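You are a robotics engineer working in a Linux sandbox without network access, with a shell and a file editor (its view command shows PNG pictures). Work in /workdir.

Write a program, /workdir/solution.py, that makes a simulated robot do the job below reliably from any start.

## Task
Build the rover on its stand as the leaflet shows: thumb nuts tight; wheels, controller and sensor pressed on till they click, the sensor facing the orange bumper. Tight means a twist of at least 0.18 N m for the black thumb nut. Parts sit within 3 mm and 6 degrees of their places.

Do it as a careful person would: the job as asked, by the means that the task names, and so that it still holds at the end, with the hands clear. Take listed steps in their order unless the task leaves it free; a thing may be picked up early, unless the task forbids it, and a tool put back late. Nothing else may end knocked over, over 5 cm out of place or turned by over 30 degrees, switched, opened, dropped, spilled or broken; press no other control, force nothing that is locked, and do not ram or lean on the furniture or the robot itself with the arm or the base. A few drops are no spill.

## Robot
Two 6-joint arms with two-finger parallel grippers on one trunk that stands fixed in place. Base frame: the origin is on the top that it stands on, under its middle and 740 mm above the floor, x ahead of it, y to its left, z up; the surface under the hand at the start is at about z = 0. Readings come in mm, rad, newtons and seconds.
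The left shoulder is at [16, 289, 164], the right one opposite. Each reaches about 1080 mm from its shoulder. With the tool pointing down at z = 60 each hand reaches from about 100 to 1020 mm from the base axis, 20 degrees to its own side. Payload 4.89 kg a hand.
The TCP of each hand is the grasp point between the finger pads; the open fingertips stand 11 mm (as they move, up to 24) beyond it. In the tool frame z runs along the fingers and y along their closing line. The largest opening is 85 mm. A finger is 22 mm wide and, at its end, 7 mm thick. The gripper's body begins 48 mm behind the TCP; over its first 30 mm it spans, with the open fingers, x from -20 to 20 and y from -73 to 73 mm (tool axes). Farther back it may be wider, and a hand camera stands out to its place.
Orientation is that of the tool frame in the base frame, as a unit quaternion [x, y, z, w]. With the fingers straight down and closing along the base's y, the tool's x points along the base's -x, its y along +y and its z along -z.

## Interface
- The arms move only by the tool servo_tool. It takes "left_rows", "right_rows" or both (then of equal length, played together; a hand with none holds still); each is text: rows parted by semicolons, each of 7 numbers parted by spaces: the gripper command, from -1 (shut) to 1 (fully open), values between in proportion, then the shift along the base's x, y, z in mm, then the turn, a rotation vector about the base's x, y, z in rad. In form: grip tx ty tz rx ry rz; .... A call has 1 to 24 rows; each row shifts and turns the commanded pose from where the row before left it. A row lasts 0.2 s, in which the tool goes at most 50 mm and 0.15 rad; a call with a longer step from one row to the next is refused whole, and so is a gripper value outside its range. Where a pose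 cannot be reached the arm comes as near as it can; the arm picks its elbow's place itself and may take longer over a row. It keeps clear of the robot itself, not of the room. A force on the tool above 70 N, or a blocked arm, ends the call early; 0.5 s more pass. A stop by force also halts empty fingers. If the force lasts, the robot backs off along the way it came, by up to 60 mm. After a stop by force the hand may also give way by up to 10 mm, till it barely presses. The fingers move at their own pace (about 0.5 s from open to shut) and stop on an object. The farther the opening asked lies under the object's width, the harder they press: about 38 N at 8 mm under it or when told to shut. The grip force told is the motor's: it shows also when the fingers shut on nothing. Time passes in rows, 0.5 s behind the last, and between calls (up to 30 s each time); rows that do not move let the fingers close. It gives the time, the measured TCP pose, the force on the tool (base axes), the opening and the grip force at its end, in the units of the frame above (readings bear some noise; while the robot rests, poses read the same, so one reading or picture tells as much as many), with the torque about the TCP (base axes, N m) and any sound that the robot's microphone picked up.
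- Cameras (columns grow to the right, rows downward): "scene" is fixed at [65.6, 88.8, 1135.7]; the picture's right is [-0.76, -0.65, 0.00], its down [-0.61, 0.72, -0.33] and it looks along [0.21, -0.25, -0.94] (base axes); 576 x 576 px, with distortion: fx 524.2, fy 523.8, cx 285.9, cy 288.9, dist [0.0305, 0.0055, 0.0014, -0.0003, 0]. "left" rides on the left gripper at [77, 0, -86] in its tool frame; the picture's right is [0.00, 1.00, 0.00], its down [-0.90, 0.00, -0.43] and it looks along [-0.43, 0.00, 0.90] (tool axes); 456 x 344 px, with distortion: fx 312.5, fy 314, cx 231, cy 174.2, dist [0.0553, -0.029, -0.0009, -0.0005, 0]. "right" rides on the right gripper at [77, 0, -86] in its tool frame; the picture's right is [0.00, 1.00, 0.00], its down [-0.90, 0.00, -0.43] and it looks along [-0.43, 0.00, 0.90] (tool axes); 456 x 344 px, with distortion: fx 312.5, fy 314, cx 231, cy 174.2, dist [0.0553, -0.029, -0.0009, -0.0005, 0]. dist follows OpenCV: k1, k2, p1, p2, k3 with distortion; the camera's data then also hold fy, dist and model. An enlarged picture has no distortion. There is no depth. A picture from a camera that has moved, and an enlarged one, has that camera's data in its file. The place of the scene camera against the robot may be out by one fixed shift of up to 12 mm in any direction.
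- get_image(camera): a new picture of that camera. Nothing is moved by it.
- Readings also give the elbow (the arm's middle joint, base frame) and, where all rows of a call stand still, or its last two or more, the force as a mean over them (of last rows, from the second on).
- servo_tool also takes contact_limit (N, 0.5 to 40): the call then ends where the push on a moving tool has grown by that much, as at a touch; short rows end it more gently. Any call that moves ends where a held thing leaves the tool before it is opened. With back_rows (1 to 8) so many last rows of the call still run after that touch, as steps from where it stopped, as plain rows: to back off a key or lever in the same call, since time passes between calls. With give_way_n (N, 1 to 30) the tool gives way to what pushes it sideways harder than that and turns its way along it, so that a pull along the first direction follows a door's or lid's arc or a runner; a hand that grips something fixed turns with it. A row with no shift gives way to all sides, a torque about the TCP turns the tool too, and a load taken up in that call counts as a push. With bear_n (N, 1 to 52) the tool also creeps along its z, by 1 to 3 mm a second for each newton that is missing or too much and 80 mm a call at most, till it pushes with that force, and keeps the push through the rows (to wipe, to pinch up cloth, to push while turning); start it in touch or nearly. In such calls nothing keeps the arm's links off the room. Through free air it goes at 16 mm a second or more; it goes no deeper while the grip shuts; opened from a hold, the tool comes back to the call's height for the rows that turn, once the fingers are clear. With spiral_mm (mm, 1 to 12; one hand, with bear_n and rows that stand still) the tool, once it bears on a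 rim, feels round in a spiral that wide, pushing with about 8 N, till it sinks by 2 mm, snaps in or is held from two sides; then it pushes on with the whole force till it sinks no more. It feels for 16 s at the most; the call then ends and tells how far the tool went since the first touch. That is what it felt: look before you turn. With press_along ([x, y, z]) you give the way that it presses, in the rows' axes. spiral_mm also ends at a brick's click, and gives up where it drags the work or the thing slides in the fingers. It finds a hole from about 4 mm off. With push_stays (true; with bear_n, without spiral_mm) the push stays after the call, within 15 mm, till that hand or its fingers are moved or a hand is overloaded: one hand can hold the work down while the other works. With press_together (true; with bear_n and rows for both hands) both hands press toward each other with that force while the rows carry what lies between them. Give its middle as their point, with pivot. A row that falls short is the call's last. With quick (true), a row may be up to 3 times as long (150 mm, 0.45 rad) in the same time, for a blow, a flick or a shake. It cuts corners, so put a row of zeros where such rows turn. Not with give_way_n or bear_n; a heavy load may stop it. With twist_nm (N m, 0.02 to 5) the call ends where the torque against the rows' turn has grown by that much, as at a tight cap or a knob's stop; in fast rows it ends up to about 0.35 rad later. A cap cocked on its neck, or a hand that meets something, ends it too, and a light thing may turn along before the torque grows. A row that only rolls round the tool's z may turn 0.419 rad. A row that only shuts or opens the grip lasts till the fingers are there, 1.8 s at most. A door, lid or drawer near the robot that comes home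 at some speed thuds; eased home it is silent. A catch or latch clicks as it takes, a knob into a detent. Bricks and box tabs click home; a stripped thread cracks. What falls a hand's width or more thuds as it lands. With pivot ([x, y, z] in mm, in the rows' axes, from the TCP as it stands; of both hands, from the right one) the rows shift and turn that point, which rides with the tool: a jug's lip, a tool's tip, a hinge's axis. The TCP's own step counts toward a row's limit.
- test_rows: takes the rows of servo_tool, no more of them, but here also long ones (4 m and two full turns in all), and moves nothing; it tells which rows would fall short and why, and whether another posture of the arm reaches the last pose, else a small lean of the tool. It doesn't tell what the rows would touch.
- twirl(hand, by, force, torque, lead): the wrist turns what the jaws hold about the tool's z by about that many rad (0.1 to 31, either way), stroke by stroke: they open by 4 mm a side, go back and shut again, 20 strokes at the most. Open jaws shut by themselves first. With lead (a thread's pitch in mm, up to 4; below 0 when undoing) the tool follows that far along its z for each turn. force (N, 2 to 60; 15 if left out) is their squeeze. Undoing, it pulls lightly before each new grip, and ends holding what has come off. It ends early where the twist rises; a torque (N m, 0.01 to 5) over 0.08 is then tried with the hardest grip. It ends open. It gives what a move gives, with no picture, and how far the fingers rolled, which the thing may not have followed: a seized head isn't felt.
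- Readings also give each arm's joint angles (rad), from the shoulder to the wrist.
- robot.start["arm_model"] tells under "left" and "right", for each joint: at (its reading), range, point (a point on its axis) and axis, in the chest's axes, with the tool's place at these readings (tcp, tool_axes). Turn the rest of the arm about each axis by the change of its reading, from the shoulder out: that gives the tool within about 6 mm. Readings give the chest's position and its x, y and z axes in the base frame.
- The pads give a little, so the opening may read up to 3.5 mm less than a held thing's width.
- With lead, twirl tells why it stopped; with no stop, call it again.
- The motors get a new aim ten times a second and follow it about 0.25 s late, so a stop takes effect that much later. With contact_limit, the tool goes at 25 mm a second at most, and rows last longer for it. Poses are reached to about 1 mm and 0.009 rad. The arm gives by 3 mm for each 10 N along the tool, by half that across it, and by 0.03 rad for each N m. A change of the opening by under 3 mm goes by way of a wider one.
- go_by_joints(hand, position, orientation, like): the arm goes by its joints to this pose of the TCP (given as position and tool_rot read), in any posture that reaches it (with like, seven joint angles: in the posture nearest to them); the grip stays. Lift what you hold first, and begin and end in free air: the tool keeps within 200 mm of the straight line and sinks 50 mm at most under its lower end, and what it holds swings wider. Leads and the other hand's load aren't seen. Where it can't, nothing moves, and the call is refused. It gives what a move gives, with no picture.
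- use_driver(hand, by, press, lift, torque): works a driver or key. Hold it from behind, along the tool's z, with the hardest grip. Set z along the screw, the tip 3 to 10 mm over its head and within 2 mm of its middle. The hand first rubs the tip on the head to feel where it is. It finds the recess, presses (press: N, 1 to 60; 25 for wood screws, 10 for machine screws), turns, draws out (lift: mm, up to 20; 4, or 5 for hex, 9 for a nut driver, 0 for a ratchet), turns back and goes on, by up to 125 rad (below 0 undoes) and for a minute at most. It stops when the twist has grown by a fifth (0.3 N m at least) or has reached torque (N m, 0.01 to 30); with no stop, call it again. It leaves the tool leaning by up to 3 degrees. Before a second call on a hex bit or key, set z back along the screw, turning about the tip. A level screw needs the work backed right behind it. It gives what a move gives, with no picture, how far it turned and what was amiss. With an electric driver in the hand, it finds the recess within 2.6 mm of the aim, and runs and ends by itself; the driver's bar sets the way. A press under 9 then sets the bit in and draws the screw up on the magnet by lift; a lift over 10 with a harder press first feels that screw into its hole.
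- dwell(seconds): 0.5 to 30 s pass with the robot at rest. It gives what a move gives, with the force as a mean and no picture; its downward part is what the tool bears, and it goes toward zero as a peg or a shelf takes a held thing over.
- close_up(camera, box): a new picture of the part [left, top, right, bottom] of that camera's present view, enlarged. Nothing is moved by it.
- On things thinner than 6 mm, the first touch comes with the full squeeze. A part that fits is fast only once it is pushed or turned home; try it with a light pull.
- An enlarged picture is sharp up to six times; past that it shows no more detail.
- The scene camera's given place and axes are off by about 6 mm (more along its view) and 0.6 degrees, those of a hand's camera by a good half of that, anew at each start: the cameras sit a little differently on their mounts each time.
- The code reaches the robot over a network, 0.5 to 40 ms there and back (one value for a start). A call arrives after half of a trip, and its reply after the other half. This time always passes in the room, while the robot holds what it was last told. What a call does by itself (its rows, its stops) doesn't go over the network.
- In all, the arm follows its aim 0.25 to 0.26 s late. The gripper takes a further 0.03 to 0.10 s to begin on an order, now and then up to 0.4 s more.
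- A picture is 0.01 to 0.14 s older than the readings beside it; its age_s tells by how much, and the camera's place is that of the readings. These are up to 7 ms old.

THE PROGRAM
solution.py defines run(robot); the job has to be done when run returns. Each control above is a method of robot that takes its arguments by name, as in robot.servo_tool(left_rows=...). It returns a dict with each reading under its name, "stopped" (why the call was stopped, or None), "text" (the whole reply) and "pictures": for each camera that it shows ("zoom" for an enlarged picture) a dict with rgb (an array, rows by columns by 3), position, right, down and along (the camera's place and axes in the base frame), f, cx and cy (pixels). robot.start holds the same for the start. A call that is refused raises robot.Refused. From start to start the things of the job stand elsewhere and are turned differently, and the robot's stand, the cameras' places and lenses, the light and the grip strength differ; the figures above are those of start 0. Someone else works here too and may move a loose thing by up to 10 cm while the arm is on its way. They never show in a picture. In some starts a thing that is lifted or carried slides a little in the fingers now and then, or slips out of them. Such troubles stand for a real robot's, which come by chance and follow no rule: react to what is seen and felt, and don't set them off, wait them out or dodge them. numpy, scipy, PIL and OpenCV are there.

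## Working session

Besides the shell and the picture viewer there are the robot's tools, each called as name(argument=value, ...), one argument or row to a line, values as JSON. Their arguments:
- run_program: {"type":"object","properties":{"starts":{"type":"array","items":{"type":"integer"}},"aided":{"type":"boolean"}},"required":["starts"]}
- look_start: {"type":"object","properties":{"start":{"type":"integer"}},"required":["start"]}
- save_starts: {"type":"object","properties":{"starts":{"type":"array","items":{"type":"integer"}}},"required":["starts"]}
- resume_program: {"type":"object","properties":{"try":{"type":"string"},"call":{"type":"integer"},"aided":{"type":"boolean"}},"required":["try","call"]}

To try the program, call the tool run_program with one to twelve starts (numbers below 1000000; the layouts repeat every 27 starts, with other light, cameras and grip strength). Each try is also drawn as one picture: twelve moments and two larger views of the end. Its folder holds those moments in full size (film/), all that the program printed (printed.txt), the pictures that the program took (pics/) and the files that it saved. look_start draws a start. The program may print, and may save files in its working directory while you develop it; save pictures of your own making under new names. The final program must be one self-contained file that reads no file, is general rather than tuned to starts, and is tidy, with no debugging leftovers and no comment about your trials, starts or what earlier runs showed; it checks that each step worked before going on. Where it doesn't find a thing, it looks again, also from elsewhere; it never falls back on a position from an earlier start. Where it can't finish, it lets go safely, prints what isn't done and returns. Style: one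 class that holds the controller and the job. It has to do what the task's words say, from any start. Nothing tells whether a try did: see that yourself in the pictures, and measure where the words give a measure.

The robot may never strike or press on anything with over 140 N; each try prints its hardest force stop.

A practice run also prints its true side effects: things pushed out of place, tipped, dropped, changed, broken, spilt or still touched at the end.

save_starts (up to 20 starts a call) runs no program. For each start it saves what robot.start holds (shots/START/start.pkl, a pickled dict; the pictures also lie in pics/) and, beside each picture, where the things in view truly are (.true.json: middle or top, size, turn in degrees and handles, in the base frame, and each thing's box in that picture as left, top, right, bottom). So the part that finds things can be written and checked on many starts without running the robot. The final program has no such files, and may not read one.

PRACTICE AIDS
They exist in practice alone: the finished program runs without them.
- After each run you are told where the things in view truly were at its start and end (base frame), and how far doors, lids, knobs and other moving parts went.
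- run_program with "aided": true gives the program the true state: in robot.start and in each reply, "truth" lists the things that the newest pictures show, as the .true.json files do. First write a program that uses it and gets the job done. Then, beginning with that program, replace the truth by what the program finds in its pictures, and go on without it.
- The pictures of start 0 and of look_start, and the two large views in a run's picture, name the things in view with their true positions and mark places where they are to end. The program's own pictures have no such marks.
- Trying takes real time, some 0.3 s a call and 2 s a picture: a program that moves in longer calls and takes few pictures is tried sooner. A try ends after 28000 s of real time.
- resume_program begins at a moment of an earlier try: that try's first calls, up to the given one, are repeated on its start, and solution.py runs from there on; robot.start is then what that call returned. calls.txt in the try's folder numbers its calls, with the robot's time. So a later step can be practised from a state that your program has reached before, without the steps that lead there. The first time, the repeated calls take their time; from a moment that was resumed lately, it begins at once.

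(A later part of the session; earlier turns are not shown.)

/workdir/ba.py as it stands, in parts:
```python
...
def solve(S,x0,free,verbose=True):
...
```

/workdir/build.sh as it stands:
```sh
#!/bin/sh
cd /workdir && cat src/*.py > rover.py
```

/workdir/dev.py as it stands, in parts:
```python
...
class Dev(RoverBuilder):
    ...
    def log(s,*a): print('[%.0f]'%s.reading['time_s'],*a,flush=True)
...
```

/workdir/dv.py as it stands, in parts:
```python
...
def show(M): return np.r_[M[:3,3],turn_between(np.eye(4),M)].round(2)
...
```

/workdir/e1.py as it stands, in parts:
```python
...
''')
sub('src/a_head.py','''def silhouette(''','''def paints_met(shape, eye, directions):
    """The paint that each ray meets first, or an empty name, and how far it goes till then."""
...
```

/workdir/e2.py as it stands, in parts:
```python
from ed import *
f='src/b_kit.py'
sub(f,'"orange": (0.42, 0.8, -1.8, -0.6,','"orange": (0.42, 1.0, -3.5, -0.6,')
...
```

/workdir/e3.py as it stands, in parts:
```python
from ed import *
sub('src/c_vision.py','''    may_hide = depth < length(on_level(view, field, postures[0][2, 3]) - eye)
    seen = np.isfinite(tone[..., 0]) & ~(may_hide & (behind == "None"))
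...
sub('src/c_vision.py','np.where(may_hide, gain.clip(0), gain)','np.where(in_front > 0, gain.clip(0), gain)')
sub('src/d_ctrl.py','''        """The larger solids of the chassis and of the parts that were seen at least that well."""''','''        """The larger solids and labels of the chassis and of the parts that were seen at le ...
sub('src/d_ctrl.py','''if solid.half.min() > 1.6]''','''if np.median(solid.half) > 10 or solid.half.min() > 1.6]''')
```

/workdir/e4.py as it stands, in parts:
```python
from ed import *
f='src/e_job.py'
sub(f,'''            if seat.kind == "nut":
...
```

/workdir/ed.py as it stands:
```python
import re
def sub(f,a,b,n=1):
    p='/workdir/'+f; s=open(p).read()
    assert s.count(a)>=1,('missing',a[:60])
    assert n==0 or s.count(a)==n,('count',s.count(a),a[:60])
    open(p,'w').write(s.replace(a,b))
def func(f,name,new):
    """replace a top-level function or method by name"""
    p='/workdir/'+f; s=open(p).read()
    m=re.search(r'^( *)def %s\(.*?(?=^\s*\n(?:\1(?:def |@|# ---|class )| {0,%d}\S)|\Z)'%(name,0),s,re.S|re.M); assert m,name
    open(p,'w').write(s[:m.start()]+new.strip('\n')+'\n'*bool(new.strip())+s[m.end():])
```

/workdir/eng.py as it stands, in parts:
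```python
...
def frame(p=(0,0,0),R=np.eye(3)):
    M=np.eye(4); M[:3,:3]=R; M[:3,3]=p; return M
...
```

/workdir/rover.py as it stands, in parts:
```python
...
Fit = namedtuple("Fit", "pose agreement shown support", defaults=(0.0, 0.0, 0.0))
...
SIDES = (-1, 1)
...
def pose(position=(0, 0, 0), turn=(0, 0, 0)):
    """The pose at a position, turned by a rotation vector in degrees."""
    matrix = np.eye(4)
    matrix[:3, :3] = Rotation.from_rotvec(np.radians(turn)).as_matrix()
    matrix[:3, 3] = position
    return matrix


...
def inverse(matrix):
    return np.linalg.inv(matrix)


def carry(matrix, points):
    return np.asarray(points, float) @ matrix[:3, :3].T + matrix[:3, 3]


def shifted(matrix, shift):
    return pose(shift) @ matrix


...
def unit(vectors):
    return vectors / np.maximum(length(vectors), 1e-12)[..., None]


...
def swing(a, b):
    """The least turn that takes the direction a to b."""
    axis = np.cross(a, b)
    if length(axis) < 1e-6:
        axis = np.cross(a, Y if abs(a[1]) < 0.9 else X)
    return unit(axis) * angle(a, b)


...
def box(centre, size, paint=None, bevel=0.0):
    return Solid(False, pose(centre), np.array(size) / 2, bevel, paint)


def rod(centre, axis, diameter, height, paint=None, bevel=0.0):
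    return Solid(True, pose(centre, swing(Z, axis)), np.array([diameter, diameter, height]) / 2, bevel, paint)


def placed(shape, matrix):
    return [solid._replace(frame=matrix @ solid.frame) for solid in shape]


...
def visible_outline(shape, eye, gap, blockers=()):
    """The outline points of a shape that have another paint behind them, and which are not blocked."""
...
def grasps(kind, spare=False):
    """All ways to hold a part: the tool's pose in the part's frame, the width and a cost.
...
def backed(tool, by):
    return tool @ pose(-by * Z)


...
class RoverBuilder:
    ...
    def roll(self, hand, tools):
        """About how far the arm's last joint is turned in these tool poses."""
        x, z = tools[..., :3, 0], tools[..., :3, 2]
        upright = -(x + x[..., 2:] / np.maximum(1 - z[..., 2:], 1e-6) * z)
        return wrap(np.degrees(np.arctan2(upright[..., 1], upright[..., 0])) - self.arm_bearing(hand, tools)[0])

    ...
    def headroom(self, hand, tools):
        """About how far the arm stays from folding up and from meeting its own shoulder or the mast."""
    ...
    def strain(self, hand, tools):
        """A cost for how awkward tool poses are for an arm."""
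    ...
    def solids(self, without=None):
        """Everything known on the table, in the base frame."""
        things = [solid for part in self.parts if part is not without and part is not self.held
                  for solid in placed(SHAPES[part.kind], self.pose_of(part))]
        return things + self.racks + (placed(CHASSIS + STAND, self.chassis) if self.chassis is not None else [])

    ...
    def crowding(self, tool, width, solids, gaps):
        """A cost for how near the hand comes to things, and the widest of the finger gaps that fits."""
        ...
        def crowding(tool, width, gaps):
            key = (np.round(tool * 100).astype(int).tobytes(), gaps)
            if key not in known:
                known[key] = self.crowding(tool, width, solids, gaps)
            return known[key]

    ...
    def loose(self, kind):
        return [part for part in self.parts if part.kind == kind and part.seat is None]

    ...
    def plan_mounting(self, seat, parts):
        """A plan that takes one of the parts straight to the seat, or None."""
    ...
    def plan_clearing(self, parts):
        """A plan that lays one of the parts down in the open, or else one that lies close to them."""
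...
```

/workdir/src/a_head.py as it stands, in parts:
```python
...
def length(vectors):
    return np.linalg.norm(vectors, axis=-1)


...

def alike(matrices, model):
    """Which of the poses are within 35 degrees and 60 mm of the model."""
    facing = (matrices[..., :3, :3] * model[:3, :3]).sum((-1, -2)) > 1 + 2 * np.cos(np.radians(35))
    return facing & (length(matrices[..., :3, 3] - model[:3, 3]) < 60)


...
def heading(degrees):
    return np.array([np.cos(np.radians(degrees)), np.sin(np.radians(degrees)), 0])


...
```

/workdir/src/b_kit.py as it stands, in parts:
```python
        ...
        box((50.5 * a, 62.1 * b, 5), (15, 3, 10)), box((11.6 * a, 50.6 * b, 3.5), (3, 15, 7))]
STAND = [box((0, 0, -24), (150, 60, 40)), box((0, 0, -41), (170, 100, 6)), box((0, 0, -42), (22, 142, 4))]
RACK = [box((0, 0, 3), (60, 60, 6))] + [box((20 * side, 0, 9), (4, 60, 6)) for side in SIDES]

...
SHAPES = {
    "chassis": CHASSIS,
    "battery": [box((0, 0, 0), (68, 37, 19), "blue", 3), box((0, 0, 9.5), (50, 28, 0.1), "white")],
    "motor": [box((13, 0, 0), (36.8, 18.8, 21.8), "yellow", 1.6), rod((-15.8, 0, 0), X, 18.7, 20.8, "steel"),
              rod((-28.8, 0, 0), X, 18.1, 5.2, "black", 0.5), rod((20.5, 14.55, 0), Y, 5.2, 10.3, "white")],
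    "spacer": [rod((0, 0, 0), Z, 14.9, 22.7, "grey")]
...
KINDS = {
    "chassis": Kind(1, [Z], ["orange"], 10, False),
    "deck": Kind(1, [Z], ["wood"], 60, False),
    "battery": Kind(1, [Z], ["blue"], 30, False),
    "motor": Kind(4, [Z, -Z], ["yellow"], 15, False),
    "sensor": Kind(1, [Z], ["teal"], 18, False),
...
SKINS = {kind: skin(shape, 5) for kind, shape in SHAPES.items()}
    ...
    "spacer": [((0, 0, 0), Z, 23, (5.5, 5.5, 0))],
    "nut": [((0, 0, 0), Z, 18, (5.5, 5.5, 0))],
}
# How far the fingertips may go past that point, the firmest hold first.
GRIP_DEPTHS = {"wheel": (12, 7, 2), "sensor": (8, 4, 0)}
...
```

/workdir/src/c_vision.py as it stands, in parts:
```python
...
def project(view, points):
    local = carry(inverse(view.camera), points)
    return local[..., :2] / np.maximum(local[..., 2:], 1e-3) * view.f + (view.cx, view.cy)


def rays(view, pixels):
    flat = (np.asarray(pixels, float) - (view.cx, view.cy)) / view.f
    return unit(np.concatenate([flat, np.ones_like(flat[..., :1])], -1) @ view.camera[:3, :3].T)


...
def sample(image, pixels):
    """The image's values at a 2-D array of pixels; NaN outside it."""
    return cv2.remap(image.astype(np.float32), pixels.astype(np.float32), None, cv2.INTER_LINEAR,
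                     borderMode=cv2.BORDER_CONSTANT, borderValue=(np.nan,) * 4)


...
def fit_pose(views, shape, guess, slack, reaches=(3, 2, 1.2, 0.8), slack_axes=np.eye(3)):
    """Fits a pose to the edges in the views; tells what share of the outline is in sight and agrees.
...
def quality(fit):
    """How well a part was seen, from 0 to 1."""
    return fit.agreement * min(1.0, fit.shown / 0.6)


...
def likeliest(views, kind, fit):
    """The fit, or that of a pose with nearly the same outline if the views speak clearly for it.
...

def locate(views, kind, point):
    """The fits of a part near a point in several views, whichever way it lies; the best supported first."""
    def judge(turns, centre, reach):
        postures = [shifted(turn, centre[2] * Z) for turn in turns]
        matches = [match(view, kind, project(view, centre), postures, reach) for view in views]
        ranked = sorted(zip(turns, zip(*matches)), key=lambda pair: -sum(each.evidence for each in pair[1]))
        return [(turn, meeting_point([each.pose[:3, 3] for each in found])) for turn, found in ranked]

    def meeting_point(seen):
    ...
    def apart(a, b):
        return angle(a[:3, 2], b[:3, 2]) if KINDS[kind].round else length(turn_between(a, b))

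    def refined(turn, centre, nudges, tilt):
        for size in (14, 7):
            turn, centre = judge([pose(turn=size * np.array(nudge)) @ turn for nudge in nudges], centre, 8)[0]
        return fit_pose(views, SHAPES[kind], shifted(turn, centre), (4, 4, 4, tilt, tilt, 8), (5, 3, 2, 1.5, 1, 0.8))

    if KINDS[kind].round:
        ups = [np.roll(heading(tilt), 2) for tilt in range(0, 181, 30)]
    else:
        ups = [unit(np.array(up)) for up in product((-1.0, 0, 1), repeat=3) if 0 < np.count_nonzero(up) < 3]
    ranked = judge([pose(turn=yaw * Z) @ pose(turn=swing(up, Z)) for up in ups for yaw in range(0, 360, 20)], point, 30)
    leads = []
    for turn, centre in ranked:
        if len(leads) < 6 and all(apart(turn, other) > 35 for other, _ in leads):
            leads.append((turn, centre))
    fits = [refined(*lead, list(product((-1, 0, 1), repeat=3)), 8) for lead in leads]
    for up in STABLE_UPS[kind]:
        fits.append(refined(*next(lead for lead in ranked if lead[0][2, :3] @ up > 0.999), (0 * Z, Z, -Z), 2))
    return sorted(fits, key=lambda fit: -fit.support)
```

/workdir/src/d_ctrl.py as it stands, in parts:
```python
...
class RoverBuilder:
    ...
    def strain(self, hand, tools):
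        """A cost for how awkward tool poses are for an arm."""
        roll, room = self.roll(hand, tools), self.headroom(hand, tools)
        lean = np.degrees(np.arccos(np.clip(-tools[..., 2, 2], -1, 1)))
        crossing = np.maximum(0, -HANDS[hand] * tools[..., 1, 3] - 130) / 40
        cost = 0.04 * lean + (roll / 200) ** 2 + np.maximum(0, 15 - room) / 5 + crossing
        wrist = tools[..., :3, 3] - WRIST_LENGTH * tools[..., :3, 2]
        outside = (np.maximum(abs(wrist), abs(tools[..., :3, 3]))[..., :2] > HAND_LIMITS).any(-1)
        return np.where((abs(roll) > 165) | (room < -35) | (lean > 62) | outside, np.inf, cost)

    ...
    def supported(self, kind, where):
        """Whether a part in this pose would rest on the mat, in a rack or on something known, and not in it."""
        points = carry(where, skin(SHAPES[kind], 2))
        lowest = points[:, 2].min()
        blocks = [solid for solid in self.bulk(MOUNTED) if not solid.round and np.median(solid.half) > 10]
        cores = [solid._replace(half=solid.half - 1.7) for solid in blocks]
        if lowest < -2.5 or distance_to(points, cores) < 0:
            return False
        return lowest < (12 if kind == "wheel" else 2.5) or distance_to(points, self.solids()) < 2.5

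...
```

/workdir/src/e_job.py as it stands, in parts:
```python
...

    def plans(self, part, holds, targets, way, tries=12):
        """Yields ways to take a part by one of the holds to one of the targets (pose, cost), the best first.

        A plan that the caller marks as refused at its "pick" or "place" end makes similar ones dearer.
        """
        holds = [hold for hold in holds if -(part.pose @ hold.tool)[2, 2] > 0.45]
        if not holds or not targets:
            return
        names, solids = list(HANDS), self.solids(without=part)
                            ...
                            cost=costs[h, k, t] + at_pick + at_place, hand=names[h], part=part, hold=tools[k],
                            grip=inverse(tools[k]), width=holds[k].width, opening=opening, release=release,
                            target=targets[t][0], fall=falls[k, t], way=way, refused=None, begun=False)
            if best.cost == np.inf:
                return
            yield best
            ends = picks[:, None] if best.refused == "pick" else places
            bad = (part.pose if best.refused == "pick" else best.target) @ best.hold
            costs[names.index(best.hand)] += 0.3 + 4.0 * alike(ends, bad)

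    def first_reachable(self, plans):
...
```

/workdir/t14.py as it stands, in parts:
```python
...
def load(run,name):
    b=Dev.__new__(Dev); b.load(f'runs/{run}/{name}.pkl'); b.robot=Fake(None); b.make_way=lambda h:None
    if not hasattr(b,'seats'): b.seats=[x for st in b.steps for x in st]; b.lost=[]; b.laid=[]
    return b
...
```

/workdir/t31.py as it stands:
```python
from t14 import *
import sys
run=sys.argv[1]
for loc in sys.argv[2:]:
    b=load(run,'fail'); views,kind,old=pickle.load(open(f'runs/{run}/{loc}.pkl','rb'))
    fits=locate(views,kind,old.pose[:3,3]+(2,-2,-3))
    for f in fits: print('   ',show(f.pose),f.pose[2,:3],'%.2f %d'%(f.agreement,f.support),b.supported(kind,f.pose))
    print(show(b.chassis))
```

```bash
cd /workdir && grep -h 'PLAN wheel' runs/021_start0/printed.txt runs/022_start27/printed.txt runs/023_start54/printed.txt runs/02*_start0/printed.txt | cut -c1-150; cat > t32.py <<'E'
from t14 import *
b=load('024_start81','fail'); seat=b.seats[17]; parts=b.loose('wheel'); p=parts[0]
print(b.bases,{h:show(b.aim[h]) for h in HANDS})
def fr(plans):
    for pl in plans:
        a=p.pose@pl.hold; print(pl.hand,'%.1f'%pl.cost,'z',a[:3,2].round(2),'x',a[:3,0].round(2),'room %.0f %.0f'%(b.headroom(pl.hand,a),b.headroom(pl.hand,backed(a,85))),'roll %.0f'%b.roll(pl.hand,a)); pl.refused='pick'
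    print()
b.first_reachable=fr
b.plan_mounting(seat,parts), b.plan_clearing(parts)
E
python3 t32.py | cut -c1-300; grep -v '^$' runs/024_start81/printed.txt | tail -42 | head -12 | cut -c1-330
```

```text
[1205] PLAN wheel left cost 5.8 from [119. 231.  34.] lean 15 33 roll 138 -26 tcp [ 7.2 -0.   1.6] w 56 70 60
[1261] PLAN wheel right cost 8.2 from [ 164. -319.   34.] lean 45 0 roll -78 37 tcp [ 15.2 -15.2   3.5] w 56 70 64
[1325] PLAN wheel right cost 8.7 from [ 179. -377.   34.] lean 45 0 roll 113 65 tcp [ 15.2 -15.2   3.5] w 56 70 64
[1380] PLAN wheel left cost 3.8 from [116. 291.  34.] lean 33 33 roll -54 -14 tcp [ 6.2  1.7 -7.2] w 56 70 64
[1407] PLAN wheel left cost 1.1 from [375. 310.  28.] lean 0 0 roll -4 -53 tcp [ 7.5 -0.   3.5] w 56 70 64
[1205] PLAN wheel left cost 5.8 from [119. 231.  34.] lean 15 33 roll 138 -26 tcp [ 7.2 -0.   1.6] w 56 70 60
[1261] PLAN wheel right cost 8.2 from [ 164. -319.   34.] lean 45 0 roll -78 37 tcp [ 15.2 -15.2   3.5] w 56 70 64
[1325] PLAN wheel right cost 8.7 from [ 179. -377.   34.] lean 45 0 roll 113 65 tcp [ 15.2 -15.2   3.5] w 56 70 64
[1380] PLAN wheel left cost 3.8 from [116. 291.  34.] lean 33 33 roll -54 -14 tcp [ 6.2  1.7 -7.2] w 56 70 64
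[1407] PLAN wheel left cost 1.1 from [375. 310.  28.] lean 0 0 roll -4 -53 tcp [ 7.5 -0.   3.5] w 56 70 64
{'left': array([ 60., 420.,   0.]), 'right': array([  60., -420.,    0.])} {'left': array([ 360.  ,  600.  ,  340.  ,   68.88, -166.3 ,   -0.  ]), 'right': array([ 360.  , -600.  ,  340.  ,   68.88,  166.3 ,    0.  ])}
left 8.5 z [-0.25 -0.07 -0.97] x [-0.25  0.97 -0.  ] room 58 68 roll -9
right 9.7 z [-0.48 -0.13 -0.87] x [-0.25  0.97 -0.  ] room -16 9 roll -61
right 10.7 z [-0.48 -0.13 -0.87] x [ 0.25 -0.97  0.  ] room -16 9 roll 119
left 11.5 z [-0.53  0.13 -0.84] x [ 0.11 -0.97 -0.22] room 13 -27 roll 164
left 13.1 z [-0.25 -0.07 -0.97] x [-0.25  0.97 -0.  ] room 58 68 roll -9
right 14.3 z [-0.48 -0.13 -0.87] x [-0.25  0.97 -0.  ] room -16 9 roll -61
right 15.3 z [-0.48 -0.13 -0.87] x [ 0.25 -0.97  0.  ] room -16 9 roll 119
left 16.1 z [-0.53  0.13 -0.84] x [ 0.11 -0.97 -0.22] room 13 -27 roll 164
left 17.7 z [-0.25 -0.07 -0.97] x [-0.25  0.97 -0.  ] room 58 68 roll -9
right 18.9 z [-0.48 -0.13 -0.87] x [-0.25  0.97 -0.  ] room -16 9 roll -61
right 19.9 z [-0.48 -0.13 -0.87] x [ 0.25 -0.97  0.  ] room -16 9 roll 119
left 20.7 z [-0.53  0.13 -0.84] x [ 0.11 -0.97 -0.22] room 13 -27 roll 164

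right 10.2 z [-0.48 -0.13 -0.87] x [-0.25  0.97 -0.  ] room -15 7 roll -63
left 10.5 z [-0.25 -0.07 -0.97] x [-0.25  0.97 -0.  ] room 58 68 roll -9
right 10.7 z [-0.48 -0.13 -0.87] x [ 0.25 -0.97  0.  ] room -15 7 roll 117
right 12.9 z [-0.17 -0.77 -0.61] x [-0.52  0.6  -0.61] room -10 44 roll -92
right 13.2 z [-0.17 -0.77 -0.61] x [ 0.52 -0.6   0.61] room -10 44 roll 88
left 13.5 z [-0.   -0.73 -0.68] x [-0.35  0.64 -0.68] room 63 79 roll -3
left 14.9 z [-0.53  0.13 -0.84] x [ 0.11 -0.97 -0.22] room 20 -20 roll 164
left 15.4 z [-0.25 -0.07 -0.97] x [-0.25  0.97 -0.  ] room 58 68 roll -9
right 15.4 z [-0.48 -0.13 -0.87] x [-0.25  0.97 -0.  ] room -15 7 roll -63
right 15.9 z [-0.48 -0.13 -0.87] x [ 0.25 -0.97  0.  ] room -15 7 roll 117
right 17.3 z [ 0.34 -0.81 -0.48] x [-0.09 -0.54  0.84] room -29 7 roll 44
left 18.4 z [-0.   -0.73 -0.68] x [-0.35  0.64 -0.68] room 63 79 roll -3

right 9.3 z [-0.48 -0.13 -0.87] x [-0.25  0.97 -0.  ] room -15 8 roll -63
right 9.8 z [-0.48 -0.13 -0.87] x [ 0.25 -0.97  0.  ] room -15 8 roll 117
left 10.5 z [-0.25 -0.07 -0.97] x [-0.25  0.97 -0.  ] room 59 69 roll -9
right 12.8 z [-0.   -0.73 -0.68] x [ 0.35 -0.64  0.68] room -22 25 roll 78
right 13.3 z [-0.17 -0.77 -0.61] x [-0.52  0.6  -0.61] room -10 45 roll -93
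left 13.3 z [-0.   -0.73 -0.68] x [-0.35  0.64 -0.68] room 64 81 roll -3
left 13.7 z [-0.53  0.13 -0.84] x [ 0.11 -0.97 -0.22] room 20 -20 roll 164
right 14.5 z [-0.48 -0.13 -0.87] x [-0.25  0.97 -0.  ] room -15 8 roll -63
right 15.0 z [-0.48 -0.13 -0.87] x [ 0.25 -0.97  0.  ] room -15 8 roll 117
left 15.4 z [-0.25 -0.07 -0.97] x [-0.25  0.97 -0.  ] room 59 69 roll -9
right 18.0 z [-0.   -0.73 -0.68] x [ 0.35 -0.64  0.68] room -22 25 roll 78
left 18.2 z [-0.   -0.73 -0.68] x [-0.35  0.64 -0.68] room 64 81 roll -3

[1499]    push gap 0.7 [ 73.  -78.9  34. ] F [-0.3, -2.8, 1.0] T [-0.01, 0.02, -0.07] o 55.4 35.4
[1503]   seat o89 a0.77 s0.97 [ 0.37 -1.81  0.17] [-0.56 -0.01  0.77]
[1503] DONE rear left wheel
   test: left hand would fall short: row 11, 12, 13, 14, 15, 16, 17, 18, 19, 20, 21, 22, 23, 24 (row 11: the arm would meet the other arm; short by 7.0 mm and 0.07 rad; no clear posture reaches the last pose f
   test: right hand would fall short: row 18, 19, 20, 21, 22, 23, 24 (row 18: the arm would meet the robot's body; short by 16.0 mm and 0.0 rad; no clear posture reaches the last pose from here; it does with t
   test: right hand would fall short: row 20, 21, 22, 23, 24 (row 20: the arm would meet the robot's body; short by 16.0 mm and 0.0 rad; no clear posture reaches the last pose from here; it does with the tool 
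   test: left hand would fall short: row 17, 18, 19, 20, 21, 22, 23, 24 (row 17: the arm would meet the other arm; short by 17.0 mm and 0.052 rad; no clear posture reaches the last pose from here)
   test: left hand would fall short: row 18, 19, 20, 21, 22, 23, 24 (row 18: the arm would meet the other arm; short by 76.0 mm and 0.07 rad; no clear posture reaches the last pose from here)
   test: right hand would fall short: row 18, 19, 20, 21, 22, 23, 24 (row 18: the arm would meet the robot's body; short by 16.0 mm and 0.0 rad; no clear posture reaches the last pose from here; it does with t
   test: right hand would fall short: row 20, 21, 22, 23, 24 (row 20: the arm would meet the robot's body; short by 16.0 mm and 0.0 rad; no clear posture reaches the last pose from here; it does with the tool 
   test: left hand would fall short: row 17, 18, 19, 20, 21, 22, 23, 24 (row 17: the arm would meet the other arm; short by 17.0 mm and 0.052 rad; no clear posture reaches the last pose from here)
   test: left hand would fall short: row 18, 19, 20, 21, 22, 23, 24 (row 18: the arm would meet the other arm; short by 76.0 mm and 0.07 rad; no clear posture reaches the last pose from here)
```

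```bash
cd /workdir && cat > t33.py <<'E'
from t14 import *
b=load('024_start81','fail'); seat=b.seats[17]; parts=b.loose('wheel'); p=parts[0]; S=b.solids(without=p)
for sp in (False,):
  out=[]
  for h in grasps('wheel',sp):
    a=p.pose@h.tool
    if -a[2,2]>.45 and b.headroom('right',a)>-12 and np.isfinite(b.strain('right',a)):
        c=b.crowding(a,h.width,S,(14,6))
        if np.isfinite(c[0]): out.append((float(c[0]+b.strain('right',a)+h.cost),a[:3,2].round(2),a[:3,0].round(2),round(b.headroom('right',a)),round(c[0],1),h.cost))
  for o in sorted(out,key=lambda o:o[0])[:14]: print(o)
  print(len(out))
print([(s.frame[:3,3].round(),s.half) for s in b.racks if s.frame[1,3]<0])
E
python3 t33.py; grep -h -A9 'PLAN wheel right cost 8.7' runs/021_start0/printed.txt | cut -c1-200; for r in runs/02[234]*; do grep -c 'test:' $r/printed.txt; done | tr '\n' ' '
```

```text
(8.41201113327726, array([-0.4 , -0.37, -0.84]), array([-0.36,  0.9 , -0.23]), -11, np.float64(0.0), np.float64(1.6845185098002935))
(8.464588739626759, array([-0.4 , -0.37, -0.84]), array([ 0.36, -0.9 ,  0.23]), -11, np.float64(0.0), 1.6)
(8.620206615584326, array([-0.3 , -0.59, -0.75]), array([ 0.46, -0.78,  0.43]), -10, np.float64(0.1), 1.6)
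(8.653488183719467, array([-0.3 , -0.59, -0.75]), array([-0.46,  0.78, -0.43]), -10, np.float64(0.1), np.float64(1.6757772228311385))
(8.693541848123772, array([-0.4 , -0.37, -0.84]), array([ 0.36, -0.9 ,  0.23]), -10, np.float64(0.0), 2.0)
(8.843467890266876, array([-0.4 , -0.37, -0.84]), array([-0.36,  0.9 , -0.23]), -10, np.float64(0.0), np.float64(2.2720185098002936))
(9.010371405471819, array([-0.3 , -0.59, -0.75]), array([-0.46,  0.78, -0.43]), -11, np.float64(0.0), 2.0)
(9.178748761483266, array([-0.3 , -0.59, -0.75]), array([ 0.46, -0.78,  0.43]), -11, np.float64(0.0), np.float64(2.1117227771688616))
(9.328631052015389, array([-0.17, -0.77, -0.61]), array([-0.52,  0.6 , -0.61]), -10, np.float64(0.0), 2.0)
(9.435830441178368, array([-0.17, -0.77, -0.61]), array([ 0.52, -0.6 ,  0.61]), -10, np.float64(0.0), np.float64(2.125628156646177))
(9.945872427916896, array([-0.17, -0.77, -0.61]), array([ 0.52, -0.6 ,  0.61]), -10, np.float64(1.0), 1.6)
(10.038001574753341, array([-0.17, -0.77, -0.61]), array([-0.52,  0.6 , -0.61]), -10, np.float64(1.0), np.float64(1.6618718433538229))
12
[(array([ 166., -317.,    3.]), array([30., 30.,  3.])), (array([ 186., -312.,    9.]), array([ 2., 30.,  3.])), (array([ 147., -321.,    9.]), array([ 2., 30.,  3.])), (array([ 181., -375.,    3.]), array([30., 30.,  3.])), (array([ 200., -370.,    9.]), array([ 2., 30.,  3.])), (array([ 162., -380.,    9.]), array([ 2., 30.,  3.]))]
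[1325] PLAN wheel right cost 8.7 from [ 179. -377.   34.] lean 45 0 roll 113 65 tcp [ 15.2 -15.2   3.5] w 56 70 64
     spokes 0.40 0.317
[1334]   sight o73 a0.97 s1.00 [ 0.42 -0.45 -0.12] [ 0.03  0.01 -0.14]
[1351]   grip o74 a0.95 s0.92 [ 0.02 -0.18  0.18] [ 0.   -0.44 -0.03]
     spokes 0.61 0.389
[1351]   chassis o75 a0.77 s0.11 [ 0.16 -0.34 -0.  ] [ 0.    0.   -0.07]
[1362]    in gap 0.5 [ 66.2 -78.   33.9] F [0.9, 0.1, 0.8] T [0.03, 0.01, -0.01] o 54.6 37.6
[1362]    push gap 0.5 [ 66.2 -78.   33.7] F [2.5, -2.2, 1.8] T [0.03, -0.02, -0.02] o 54.6 37.0
[1363]    push gap -0.2 [ 66.3 -77.3  33.7] F [0.1, -3.6, 3.2] T [-0.01, -0.05, 0.02] o 54.6 37.6
   #890 ['heard: snap']
0 15 0 37 12 12 22 50 15 5 1 29 2 0 0 0 0 6 14 0 1 8 0 0 50 0 56 73 28 0 16 37 
```

View /workdir/runs/024_start81/film.png

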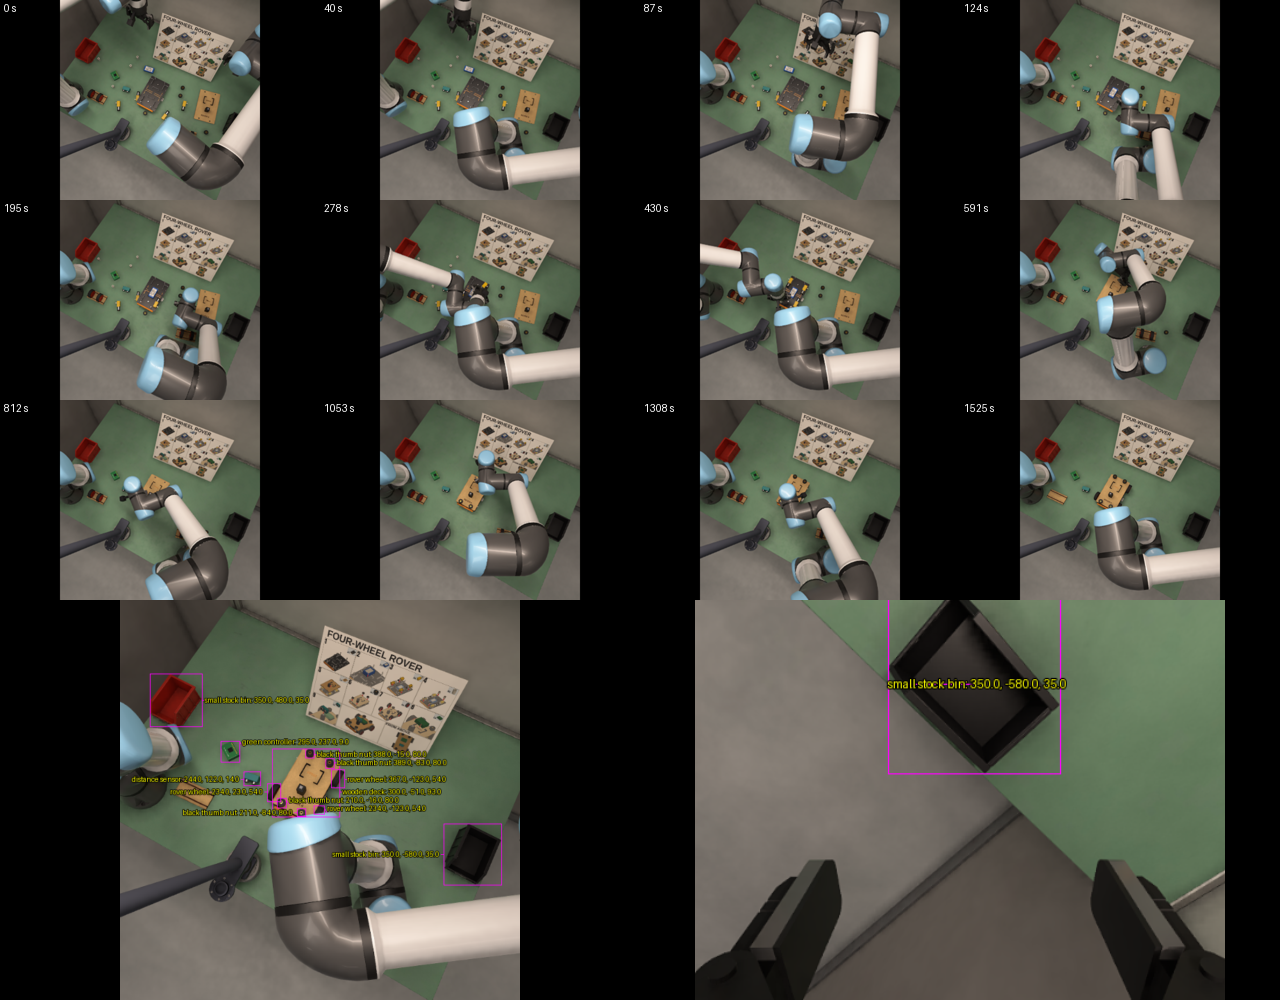

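```bash
cd /workdir && cat > e5.py <<'E'
from ed import *
sub('src/a_head.py','''def alike(matrices, model):
    """Which of the poses are within 35 degrees and 60 mm of the model."""
    facing = (matrices[..., :3, :3] * model[:3, :3]).sum((-1, -2)) > 1 + 2 * np.cos(np.radians(35))
    return facing & (length(matrices[..., :3, 3] - model[:3, 3]) < 60)
''','''def alike(matrices, model, degrees=35, shift=60):
    """Which of the poses are within so many degrees and mm of the model."""
    facing = (matrices[..., :3, :3] * model[:3, :3]).sum((-1, -2)) > 1 + 2 * np.cos(np.radians(degrees))
    return facing & (length(matrices[..., :3, 3] - model[:3, 3]) < shift)
''')
sub('src/e_job.py','''            costs[names.index(best.hand)] += 0.3 + 4.0 * alike(ends, bad)
''','''            costs[names.index(best.hand)] += np.where(alike(ends, bad, 8, 8), np.inf, 0.3 + 4.0 * alike(ends, bad))
''')
sub('src/e_job.py','tries=12','tries=16')
sub('src/d_ctrl.py','''        cost = 0.04 * lean + (roll / 200) ** 2 + np.maximum(0, 15 - room) / 5 + crossing
''','''        cost = 0.04 * lean + (roll / 200) ** 2 + np.maximum(0, 15 - room) / 5 + np.maximum(0, -room) / 3 + crossing
''')
sub('src/b_kit.py','''    "nut": [((0, 0, 0), Z, 18, (5.5, 5.5, 0))],
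''','''    "nut": [((0, 0, 0), Z, 18, (5.5, 5.5, 0))],
    "wheel": [(19 * heading(a), Z, 18, (4, 4, 0)) for a in range(0, 360, 45)],
''')
E
PYTHONPATH=. python3 e5.py && ./build.sh && time python3 t32.py | cut -c1-300 | awk 'NR<8||NR>17' ; python3 - <<'E'
from t14 import *
t=time.time(); print(len(grasps('wheel',True)),time.time()-t)
import resource; print('maxrss MB',resource.getrusage(0).ru_maxrss//1024)
E
```

```text
{'left': array([ 60., 420.,   0.]), 'right': array([  60., -420.,    0.])} {'left': array([ 360.  ,  600.  ,  340.  ,   68.88, -166.3 ,   -0.  ]), 'right': array([ 360.  , -600.  ,  340.  ,   68.88,  166.3 ,    0.  ])}
left 8.5 z [-0.25 -0.07 -0.97] x [-0.25  0.97 -0.  ] room 58 68 roll -9
left 11.5 z [-0.53  0.13 -0.84] x [ 0.11 -0.97 -0.22] room 13 -27 roll 164
left 13.4 z [-0.31  0.19 -0.93] x [-0.17  0.95  0.25] room 17 -22 roll -10
right 14.5 z [-0.4  -0.37 -0.84] x [-0.36  0.9  -0.23] room -13 21 roll -71
right 15.6 z [-0.48 -0.13 -0.87] x [ 0.25 -0.97  0.  ] room -14 11 roll 118
left 18.7 z [ 0. -0. -1.] x [-0.25  0.97 -0.  ] room 28 28 roll -4

left 10.5 z [-0.25 -0.07 -0.97] x [-0.25  0.97 -0.  ] room 58 68 roll -9
left 13.5 z [-0.   -0.73 -0.68] x [-0.35  0.64 -0.68] room 63 79 roll -3
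right 14.3 z [-0.4  -0.37 -0.84] x [ 0.36 -0.9   0.23] room -10 21 roll 104
right 14.6 z [-0.4  -0.37 -0.84] x [-0.36  0.9  -0.23] room -11 21 roll -75
left 14.9 z [-0.53  0.13 -0.84] x [ 0.11 -0.97 -0.22] room 20 -20 roll 164
left 16.0 z [-0.31  0.19 -0.93] x [-0.17  0.95  0.25] room 24 -15 roll -10
left 19.1 z [ 0.17 -0.69 -0.71] x [-0.17  0.68 -0.71] room 36 39 roll -5
right 19.1 z [-0.3  -0.59 -0.75] x [ 0.46 -0.78  0.43] room -10 33 roll 95
right 19.5 z [-0.3  -0.59 -0.75] x [-0.46  0.78 -0.43] room -10 33 roll -85
left 20.3 z [-0.53  0.13 -0.84] x [ 0.11 -0.97 -0.22] room 25 -16 roll 164
left 21.0 z [ 0. -0. -1.] x [-0.25  0.97 -0.  ] room 28 28 roll -4
right 21.4 z [-0.53  0.13 -0.84] x [-0.11  0.97  0.22] room -15 5 roll -51
right 22.2 z [-0.53  0.13 -0.84] x [ 0.11 -0.97 -0.22] room -15 5 roll 129
left 24.5 z [ 0.17 -0.69 -0.71] x [-0.17  0.68 -0.71] room 36 40 roll -5
right 24.9 z [ 0.21 -0.84 -0.5 ] x [ 0.12 -0.48  0.87] room -23 22 roll 56
right 25.7 z [-0.17 -0.77 -0.61] x [-0.52  0.6  -0.61] room -10 44 roll -92

right 4.3 z [-0.48 -0.13 -0.87] x [ 0.84  0.21 -0.5 ] room 15 49 roll -154
right 4.7 z [-0.68 -0.18 -0.71] x [-0.69 -0.17  0.71] room 31 88 roll 21
right 9.0 z [-0.68 -0.18 -0.71] x [-0.69 -0.17  0.71] room 27 82 roll 21
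left 9.6 z [ 0. -0. -1.] x [0.97 0.25 0.  ] room 37 37 roll -95
right 10.1 z [-0.68 -0.18 -0.71] x [ 0.69  0.17 -0.71] room 15 67 roll -158
left 10.7 z [-0.25 -0.07 -0.97] x [-0.94 -0.24  0.26] room 68 70 roll 80
left 11.1 z [-0.25 -0.07 -0.97] x [-0.25  0.97 -0.  ] room 59 69 roll -9
left 13.9 z [-0.   -0.73 -0.68] x [-0.35  0.64 -0.68] room 64 81 roll -3
right 14.1 z [-0.68 -0.18 -0.71] x [-0.69 -0.17  0.71] room 14 67 roll 22
left 14.3 z [-0.53  0.13 -0.84] x [ 0.11 -0.97 -0.22] room 20 -20 roll 164
right 14.7 z [-0.68 -0.18 -0.71] x [ 0.69  0.17 -0.71] room 30 82 roll -159
left 14.8 z [-0.68 -0.18 -0.71] x [ 0.69  0.17 -0.71] room 82 57 roll -108
left 15.4 z [ 0. -0. -1.] x [0.97 0.25 0.  ] room 34 34 roll -95
right 15.5 z [-0.4  -0.37 -0.84] x [-0.36  0.9  -0.23] room -11 21 roll -75
right 15.9 z [-0.4  -0.37 -0.84] x [ 0.36 -0.9   0.23] room -11 21 roll 105
left 17.2 z [-0.84 -0.21 -0.5 ] x [-0.49 -0.12  0.87] room 75 49 roll 71

9728 6.340481758117676
maxrss MB 103
real	0m17.720s
user	0m17.392s
sys	0m0.360s
```

```bash
cd /workdir && cat > t34.py <<'E'
from t14 import *
b=load('024_start84','fail'); views,kind,old=pickle.load(open('runs/024_start84/loc33.pkl','rb')); v2=pickle.load(open('runs/024_start84/loc66.pkl','rb'))[0]
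def tri(vs,px):
    eyes=np.array([v.camera[:3,3] for v in vs]); w=np.array([rays(v,p) for v,p in zip(vs,px)]); A=np.eye(3)-w[:,:,None]*w[:,None]
    return np.linalg.solve(A.sum(0),(A@eyes[...,None]).sum(0)[:,0])
print(views[0].rgb.shape)
p=tri(views+v2,[(134,198),(588-452,206),(1116-904,255),(126,488-344),(574-452,491-344),(1057-904,587-344)]); print(carry(inverse(b.chassis),p), 24*length(p-views[1].camera[:3,3])/views[1].f,34*length(p-views[1].camera[:3,3])/views[1].f)
views,kind,old=pickle.load(open('runs/023_start57/loc41.pkl','rb')); b=load('023_start57','fail')
p=tri(views,[(299,252),(755-452,273),(1071-904,268)]); print(carry(inverse(b.chassis),p))
E
python3 t34.py
```

```text
(347, 456, 3)
[-62.43  -0.7    2.97] 5.719237709856594 8.10225342229684
[59.21 -0.22  4.51]
```

```bash
cd /workdir && cat > e5.py <<'E'
from ed import *
sub('src/b_kit.py','''STAND = [box((0, 0, -24), (150, 60, 40)), box((0, 0, -41), (170, 100, 6)), box((0, 0, -42), (22, 142, 4))]''','''STAND = [box((0, 0, -24), (150, 60, 40)), box((0, 0, -41), (170, 100, 6)), box((0, 0, -42), (22, 142, 4))]
STAND += [rod((61 * side, 0, 2), Z, 6, 4) for side in SIDES]''')
sub('src/c_vision.py','''def locate(views, kind, point):''','''def edge_field(view, blur):
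    """The direction of the edges round each pixel, as a doubled angle; faint and strong edges count alike."""
    logs = cv2.GaussianBlur(np.log(view.rgb + 8), (0, 0), 1.5)
    field = ((np.gradient(logs, axis=1) + 1j * np.gradient(logs, axis=0)) ** 2).sum(-1)
    field /= abs(field) + 0.002
    return cv2.GaussianBlur(np.dstack([field.real, field.imag]), (0, 0), blur)


def rank_by_edges(views, kind, turns, point):
    """Each turn of a part with the place near a point where its outline lies best on edges; the best first."""
    places = point + 2.0 * np.array(list(product(range(-7, 8), repeat=3)))
    scores = np.zeros((len(turns), len(places)))
    for view in views:
        eye = view.camera[:3, 3]
        field, moves = edge_field(view, 1.2 * view.f / length(eye - point)), project(view, places) - project(view, point)
        for score, turn in zip(scores, turns):
            points, normals, _ = visible_outline(placed(SHAPES[kind], shifted(turn, point)), eye, 2.5)
            spots = project(view, points)
            doubled = (unit(project(view, points + normals) - spots) @ (1, 1j)) ** 2
            found = np.nan_to_num(sample(field, spots + moves[:, None]))
            score += (found[..., 0] @ doubled.real + found[..., 1] @ doubled.imag) / np.sqrt(len(points))
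    return [(turns[k], places[scores[k].argmax()]) for k in np.argsort(-scores.max(1))]


def locate(views, kind, point):''')
sub('src/c_vision.py','''    ranked = judge([pose(turn=yaw * Z) @ pose(turn=swing(up, Z)) for up in ups for yaw in range(0, 360, 20)], point, 30)
    leads = []
    for turn, centre in ranked:
        if len(leads) < 6 and all(apart(turn, other) > 35 for other, _ in leads):
            leads.append((turn, centre))
    fits = [refined(*lead, list(product((-1, 0, 1), repeat=3)), 8) for lead in leads]
''','''    turns = [pose(turn=yaw * Z) @ pose(turn=swing(up, Z)) for up in ups for yaw in range(0, 360, 20)]
    ranked = judge(turns, point, 30)
    fits = [refined(*lead, list(product((-1, 0, 1), repeat=3)), 8) for lead in distinct(ranked)]
    if KINDS[kind].radius < 15:
        fits += [fit_pose(views, SHAPES[kind], shifted(*lead), (3, 3, 3, 10, 10, 10), (3, 2, 1.5, 1, 0.8))
                 for lead in distinct(rank_by_edges(views, kind, turns, point))]
''')
sub('src/c_vision.py','''    def refined(turn, centre, nudges, tilt):''','''    def distinct(candidates):
        leads = []
        for turn, centre in candidates:
            if len(leads) < 6 and all(apart(turn, other) > 35 for other, _ in leads):
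                leads.append((turn, centre))
        return leads

    def refined(turn, centre, nudges, tilt):''')
E
PYTHONPATH=. python3 e5.py && ./build.sh && time python3 t31.py 024_start84 loc33 loc66 | awk 'NR<5||(NR>16&&NR<21)'; cat > t35.py <<'E'
from t14 import *
import glob,rover,multiprocessing as mp
def one(f):
    views,kind,old=pickle.load(open(f,'rb'))
    if kind not in('spacer','nut'): return None
    old=Fit(*old); 
    fits=[x for x in locate(views,kind,old.pose[:3,3]+(5,-5,-3)) if carry(x.pose,SKINS[kind])[:,2].min()>-2.5]
    return (f,kind,old,likeliest(views,kind,fits[0])) if fits else None
if __name__=='__main__':
    with mp.Pool(2) as P: R=[r for r in P.map(one,sorted(glob.glob('runs/02[234]*/loc*.pkl')),1) if r]
    for f,kind,old,new in R:
        if max(quality(old),quality(new))>0.55: print(f[5:],kind,'%.2f -> %.2f'%(quality(old),quality(new)),old.pose[:3,3].round(),old.pose[2,2].round(2),new.pose[:3,3].round(),new.pose[2,2].round(2))
E
timeout 550 python3 t35.py
```

```text
    [242.7  -25.51  49.95 -82.37 -60.69 -77.43] [ 1.   -0.04 -0.03] 0.92 308 True
    [242.7  -25.52  49.93  58.34 -72.76  57.09] [1.   0.04 0.03] 0.91 302 True
    [242.2  -25.17  51.49 -99.55 -62.93 -72.14] [ 0.96 -0.07 -0.27] 0.54 33 False
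    [242.2  -25.16  51.5   45.41 -63.42  55.58] [0.96 0.05 0.27] 0.54 31 False
    [243.25 -25.54  49.64  56.56 -76.71  60.35] [ 1.   -0.04  0.01] 0.83 241 True
    [243.25 -25.54  49.65 -79.51 -64.06 -81.43] [ 1.    0.04 -0.01] 0.83 241 True
    [ 241.74  -25.24   53.25 -101.49  -67.46  -74.69] [ 0.95  0.02 -0.31] 0.54 32 True
    [241.74 -25.25  53.23  40.71 -64.01  58.04] [ 0.95 -0.02  0.31] 0.53 28 True
022_start28/loc100.pkl nut 0.89 -> 0.90 [281. 125.   9.] 1.0 [281. 125.   9.] 1.0
022_start28/loc108.pkl nut 0.90 -> 0.91 [ 352. -204.    9.] -1.0 [ 352. -204.    9.] -1.0
022_start28/loc84.pkl nut 0.87 -> 0.87 [230. -30.  83.] 0.01 [230. -30.  83.] 0.01
022_start28/loc94.pkl nut 0.96 -> 0.97 [ 330. -196.    9.] -1.0 [ 330. -196.    9.] -1.0
022_start29/loc50.pkl nut 0.86 -> 0.87 [ 440. -135.    8.] 1.0 [ 439. -135.    8.] 1.0
022_start31/loc30.pkl spacer 0.97 -> 0.96 [253.  29.  11.] 1.0 [253.  29.  11.] -1.0
022_start31/loc34.pkl spacer 0.96 -> 0.96 [266. 115.  11.] 1.0 [266. 115.  11.] -1.0
022_start31/loc42.pkl spacer 0.86 -> 0.87 [422. 109.  10.] -1.0 [422. 109.  10.] 1.0
022_start31/loc62.pkl nut 0.94 -> 0.94 [ 286. -161.    9.] -1.0 [ 286. -161.    9.] -1.0
022_start31/loc76.pkl nut 0.95 -> 0.95 [ 317. -185.   13.] -0.02 [ 317. -185.   13.] -0.02
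022_start32/loc32.pkl spacer 0.97 -> 0.98 [242. -64.  55.] 1.0 [242. -64.  55.] -1.0
022_start33/loc62.pkl nut 0.91 -> 0.91 [380. -20.   8.] 1.0 [380. -20.   8.] 1.0
022_start33/loc66.pkl nut 0.91 -> 0.93 [275.  73.  11.] 0.64 [275.  73.  11.] 0.64
022_start34/loc50.pkl spacer 0.95 -> 0.97 [ 392. -176.   10.] -1.0 [ 392. -176.   11.] 1.0
022_start35/loc40.pkl spacer 0.91 -> 0.94 [254. 185.   6.] 0.02 [254. 185.   7.] 0.01
022_start36/loc25.pkl spacer 0.91 -> 0.90 [348. -50.  10.] -1.0 [348. -50.  10.] -1.0
022_start36/loc49.pkl nut 0.88 -> 0.88 [ 277. -106.    8.] 1.0 [ 277. -106.    8.] 1.0
023_start56/loc42.pkl spacer 0.86 -> 0.87 [ 364. -265.    6.] -0.0 [ 365. -266.    6.] 0.04
023_start62/loc37.pkl spacer 0.91 -> 0.90 [196. 154.  11.] -1.0 [196. 154.  11.] 1.0
023_start62/loc41.pkl spacer 0.89 -> 0.90 [232. 151.  11.] -1.0 [232. 151.  11.] 1.0
023_start62/loc51.pkl spacer 0.94 -> 0.94 [339. 140.  11.] 1.0 [339. 140.  11.] 1.0
023_start62/loc55.pkl spacer 0.88 -> 0.88 [338. 139.  11.] 1.0 [338. 139.  11.] 1.0
023_start62/loc59.pkl spacer 0.96 -> 0.96 [338. 139.  11.] 1.0 [338. 139.  11.] 1.0
023_start64/loc52.pkl nut 0.93 -> 0.94 [459. -72.   8.] 1.0 [459. -72.   8.] 1.0
023_start65/loc31.pkl spacer 0.98 -> 0.99 [204.  20.  65.] -1.0 [204.  20.  65.] 1.0
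023_start67/loc26.pkl spacer 0.95 -> 0.96 [210.  37.  55.] 1.0 [210.  37.  55.] 1.0
024_start81/loc34.pkl spacer 0.95 -> 0.95 [250.  65.   6.] -0.04 [250.  65.   6.] -0.04
024_start81/loc54.pkl nut 0.93 -> 0.93 [ 431. -194.    9.] 1.0 [ 431. -194.    9.] 1.0
024_start81/loc57.pkl nut 0.92 -> 0.91 [ 371. -201.    8.] 1.0 [ 371. -201.    8.] 1.0
024_start83/loc46.pkl nut 0.94 -> 0.94 [ 369. -269.    8.] 1.0 [ 369. -269.    8.] 1.0
024_start84/loc33.pkl spacer 0.46 -> 0.82 [242. -25.  58.] -0.04 [243. -25.  50.] 0.01
024_start84/loc36.pkl spacer 0.39 -> 0.58 [323.   6.  32.] 0.06 [321.   5.  40.] 0.42
024_start84/loc66.pkl spacer 0.41 -> 0.82 [241. -25.  59.] 0.0 [243. -26.  50.] -0.01
024_start84/loc69.pkl spacer 0.20 -> 0.60 [307.  -4.  51.] -0.02 [323.   4.  37.] -0.45
024_start84/loc72.pkl spacer 0.43 -> 0.62 [ 317. -105.   30.] -0.03 [332. -92.  12.] 0.43
024_start86/loc41.pkl nut 0.90 -> 0.88 [ 235. -284.   12.] 0.01 [ 235. -284.   12.] 0.01
024_start86/loc61.pkl nut 0.92 -> 0.92 [405.  22.   8.] -1.0 [405.  22.   8.] -1.0
024_start86/loc73.pkl nut 0.82 -> 0.83 [406.  22.   8.] -1.0 [406.  22.   8.] -1.0
024_start86/loc77.pkl nut 0.86 -> 0.89 [405.  23.   9.] -1.0 [405.  23.   8.] -1.0
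024_start89/loc49.pkl nut 0.89 -> 0.90 [429. 102.   9.] 1.0 [429. 102.   8.] 1.0
real	0m13.756s
user	0m14.313s
sys	0m0.311s
```

```bash
cd /workdir && cat > e5.py <<'E'
from ed import *
sub('src/d_ctrl.py','''        cores = [solid._replace(half=solid.half - 1.7) for solid in blocks]
''','''        cores = [solid._replace(frame=shifted(solid.frame, -Z), half=np.maximum(solid.half - 2, 0.6)) for solid in blocks]
''')
E
PYTHONPATH=. python3 e5.py && ./build.sh; grep -v '^$' runs/024_start86/printed.txt | grep -n -B6 -A3 'passed its limit\|blocked\|SHORT' | grep -v 'weigh\|test:' | cut -c1-200 | head -90
```

```text
350-[1851] PLAN wheel right cost 10.0 from [ 217. -335.   34.] lean 33 61 roll 115 -164 tcp [12.5 -7.2 15.1] w 56 70 64
351-[1860]   sight o114 a0.99 s1.00 [ 0.47  0.02 -0.02] [ 0.03  0.   -0.35]
352-[1882]   grip o115 a0.97 s0.95 [0.85 0.46 0.27] [-0.   -0.52 -0.05]
353-[1882]   chassis o116 a0.73 s0.07 [-0.02 -0.22  0.01] [ 0.   -0.01 -0.02]
354:   #1380 stop: stopped in row 1 (right hand): the arm was blocked (forearm on something outside); the commanded pose is now t
355:   #1383 stop: stopped in row 11 (right hand): the arm was blocked (forearm on something outside); the commanded pose is now 
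356-[1890]    in gap 6.7 [46.8 96.  31.2] F [0.2, 0.3, -0.3] T [-0.03, 0.01, -0.03] o 55.3 28.1
357-[1908]    spiral gap 3.4 [41.4 92.7 32. ] F [4.7, 8.0, 0.9] T [0.17, -0.09, 0.32] o 55.3 28.0
358-[1909]    push gap 2.6 [40.5 91.9 32.8] F [3.2, 13.3, 0.3] T [0.2, -0.06, 0.37] o 55.3 28.1
359-[1912]   grip o117 a0.94 s0.97 [0.25 0.01 0.04] [-0.    0.63 -0.01]
360-[1912]   chassis o118 a0.47 s0.07 [-0.48 -0.08 -0.  ] [ 0.   -0.   -0.05]
361:   #1391 stop: stopped in row 5 (right hand): the arm was blocked (forearm on something outside); the commanded pose is now t
362-[1920]    in gap 3.9 [44.9 93.1 35.5] F [0.1, 3.4, -0.8] T [0.09, 0.02, 0.1] o 55.3 28.4
363-[1938]    spiral gap 3.2 [45.4 92.4 35.9] F [-1.7, 8.6, -1.0] T [0.21, 0.03, 0.08] o 55.3 28.4
364-[1938]    push gap 3.1 [45.2 92.3 36. ] F [1.2, 8.0, -0.2] T [0.2, 0.01, 0.17] o 55.3 28.3
365-[1939]    push gap 2.9 [45.2 92.1 36.1] F [-0.5, 11.4, -0.2] T [0.28, 0.05, 0.22] o 55.3 27.6
366-[1940]    push gap 1.7 [44.3 90.9 36.6] F [-0.7, 15.8, -0.4] T [0.34, 0.01, 0.27] o 55.3 28.0
367-[1943]   grip o119 a0.86 s0.97 [ 0.97 -0.03  0.12] [0.   0.33 0.02]
368-[1943]   chassis o120 a0.50 s0.03 [-0.04 -0.15  0.  ] [ 0. -0.  0.]
369:   #1407 stop: stopped in row 1 (right hand): the arm was blocked (forearm on something outside); the commanded pose is now t
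370:   #1416 stop: stopped in row 3 (right hand): the arm was blocked (forearm on something outside); the commanded pose is now t
371-[1955]    in gap 8.7 [49.6 97.1 26.7] F [0.0, 0.5, 0.0] T [0.0, 0.0, -0.03] o 55.3 28.3
372:   #1418 stop: stopped in row 1 (right hand): the arm was blocked (forearm on something outside); the commanded pose is now t
373-[1962]    spiral gap 5.9 [49.7 94.3 29.8] F [0.2, -0.6, -0.6] T [0.0, -0.03, 0.01] o 55.3 28.0
374-[1966]   grip o121 a0.90 s0.97 [0.16 0.02 0.17] [0.   0.   0.04]
375:   #1427 SHORT: right hand out of reach, approached as far as the arm can: row 5 (row 5: the arm would meet the other arm; short by 8.0 mm and 0.0 rad)
376-[1971] PLAN wheel right cost 1.1 from [360. 115.  28.] lean 0 0 roll 42 48 tcp [ 7.5 -0.   3.5] w 56 70 64
377-[1979]   sight o122 a1.00 s1.00 [-0.53  0.1  -0.06] [0.01 0.   2.73]
378-[1988]   grip o123 a0.94 s0.84 [0.38 0.4  0.29] [ 0.   -0.49  0.04]
```

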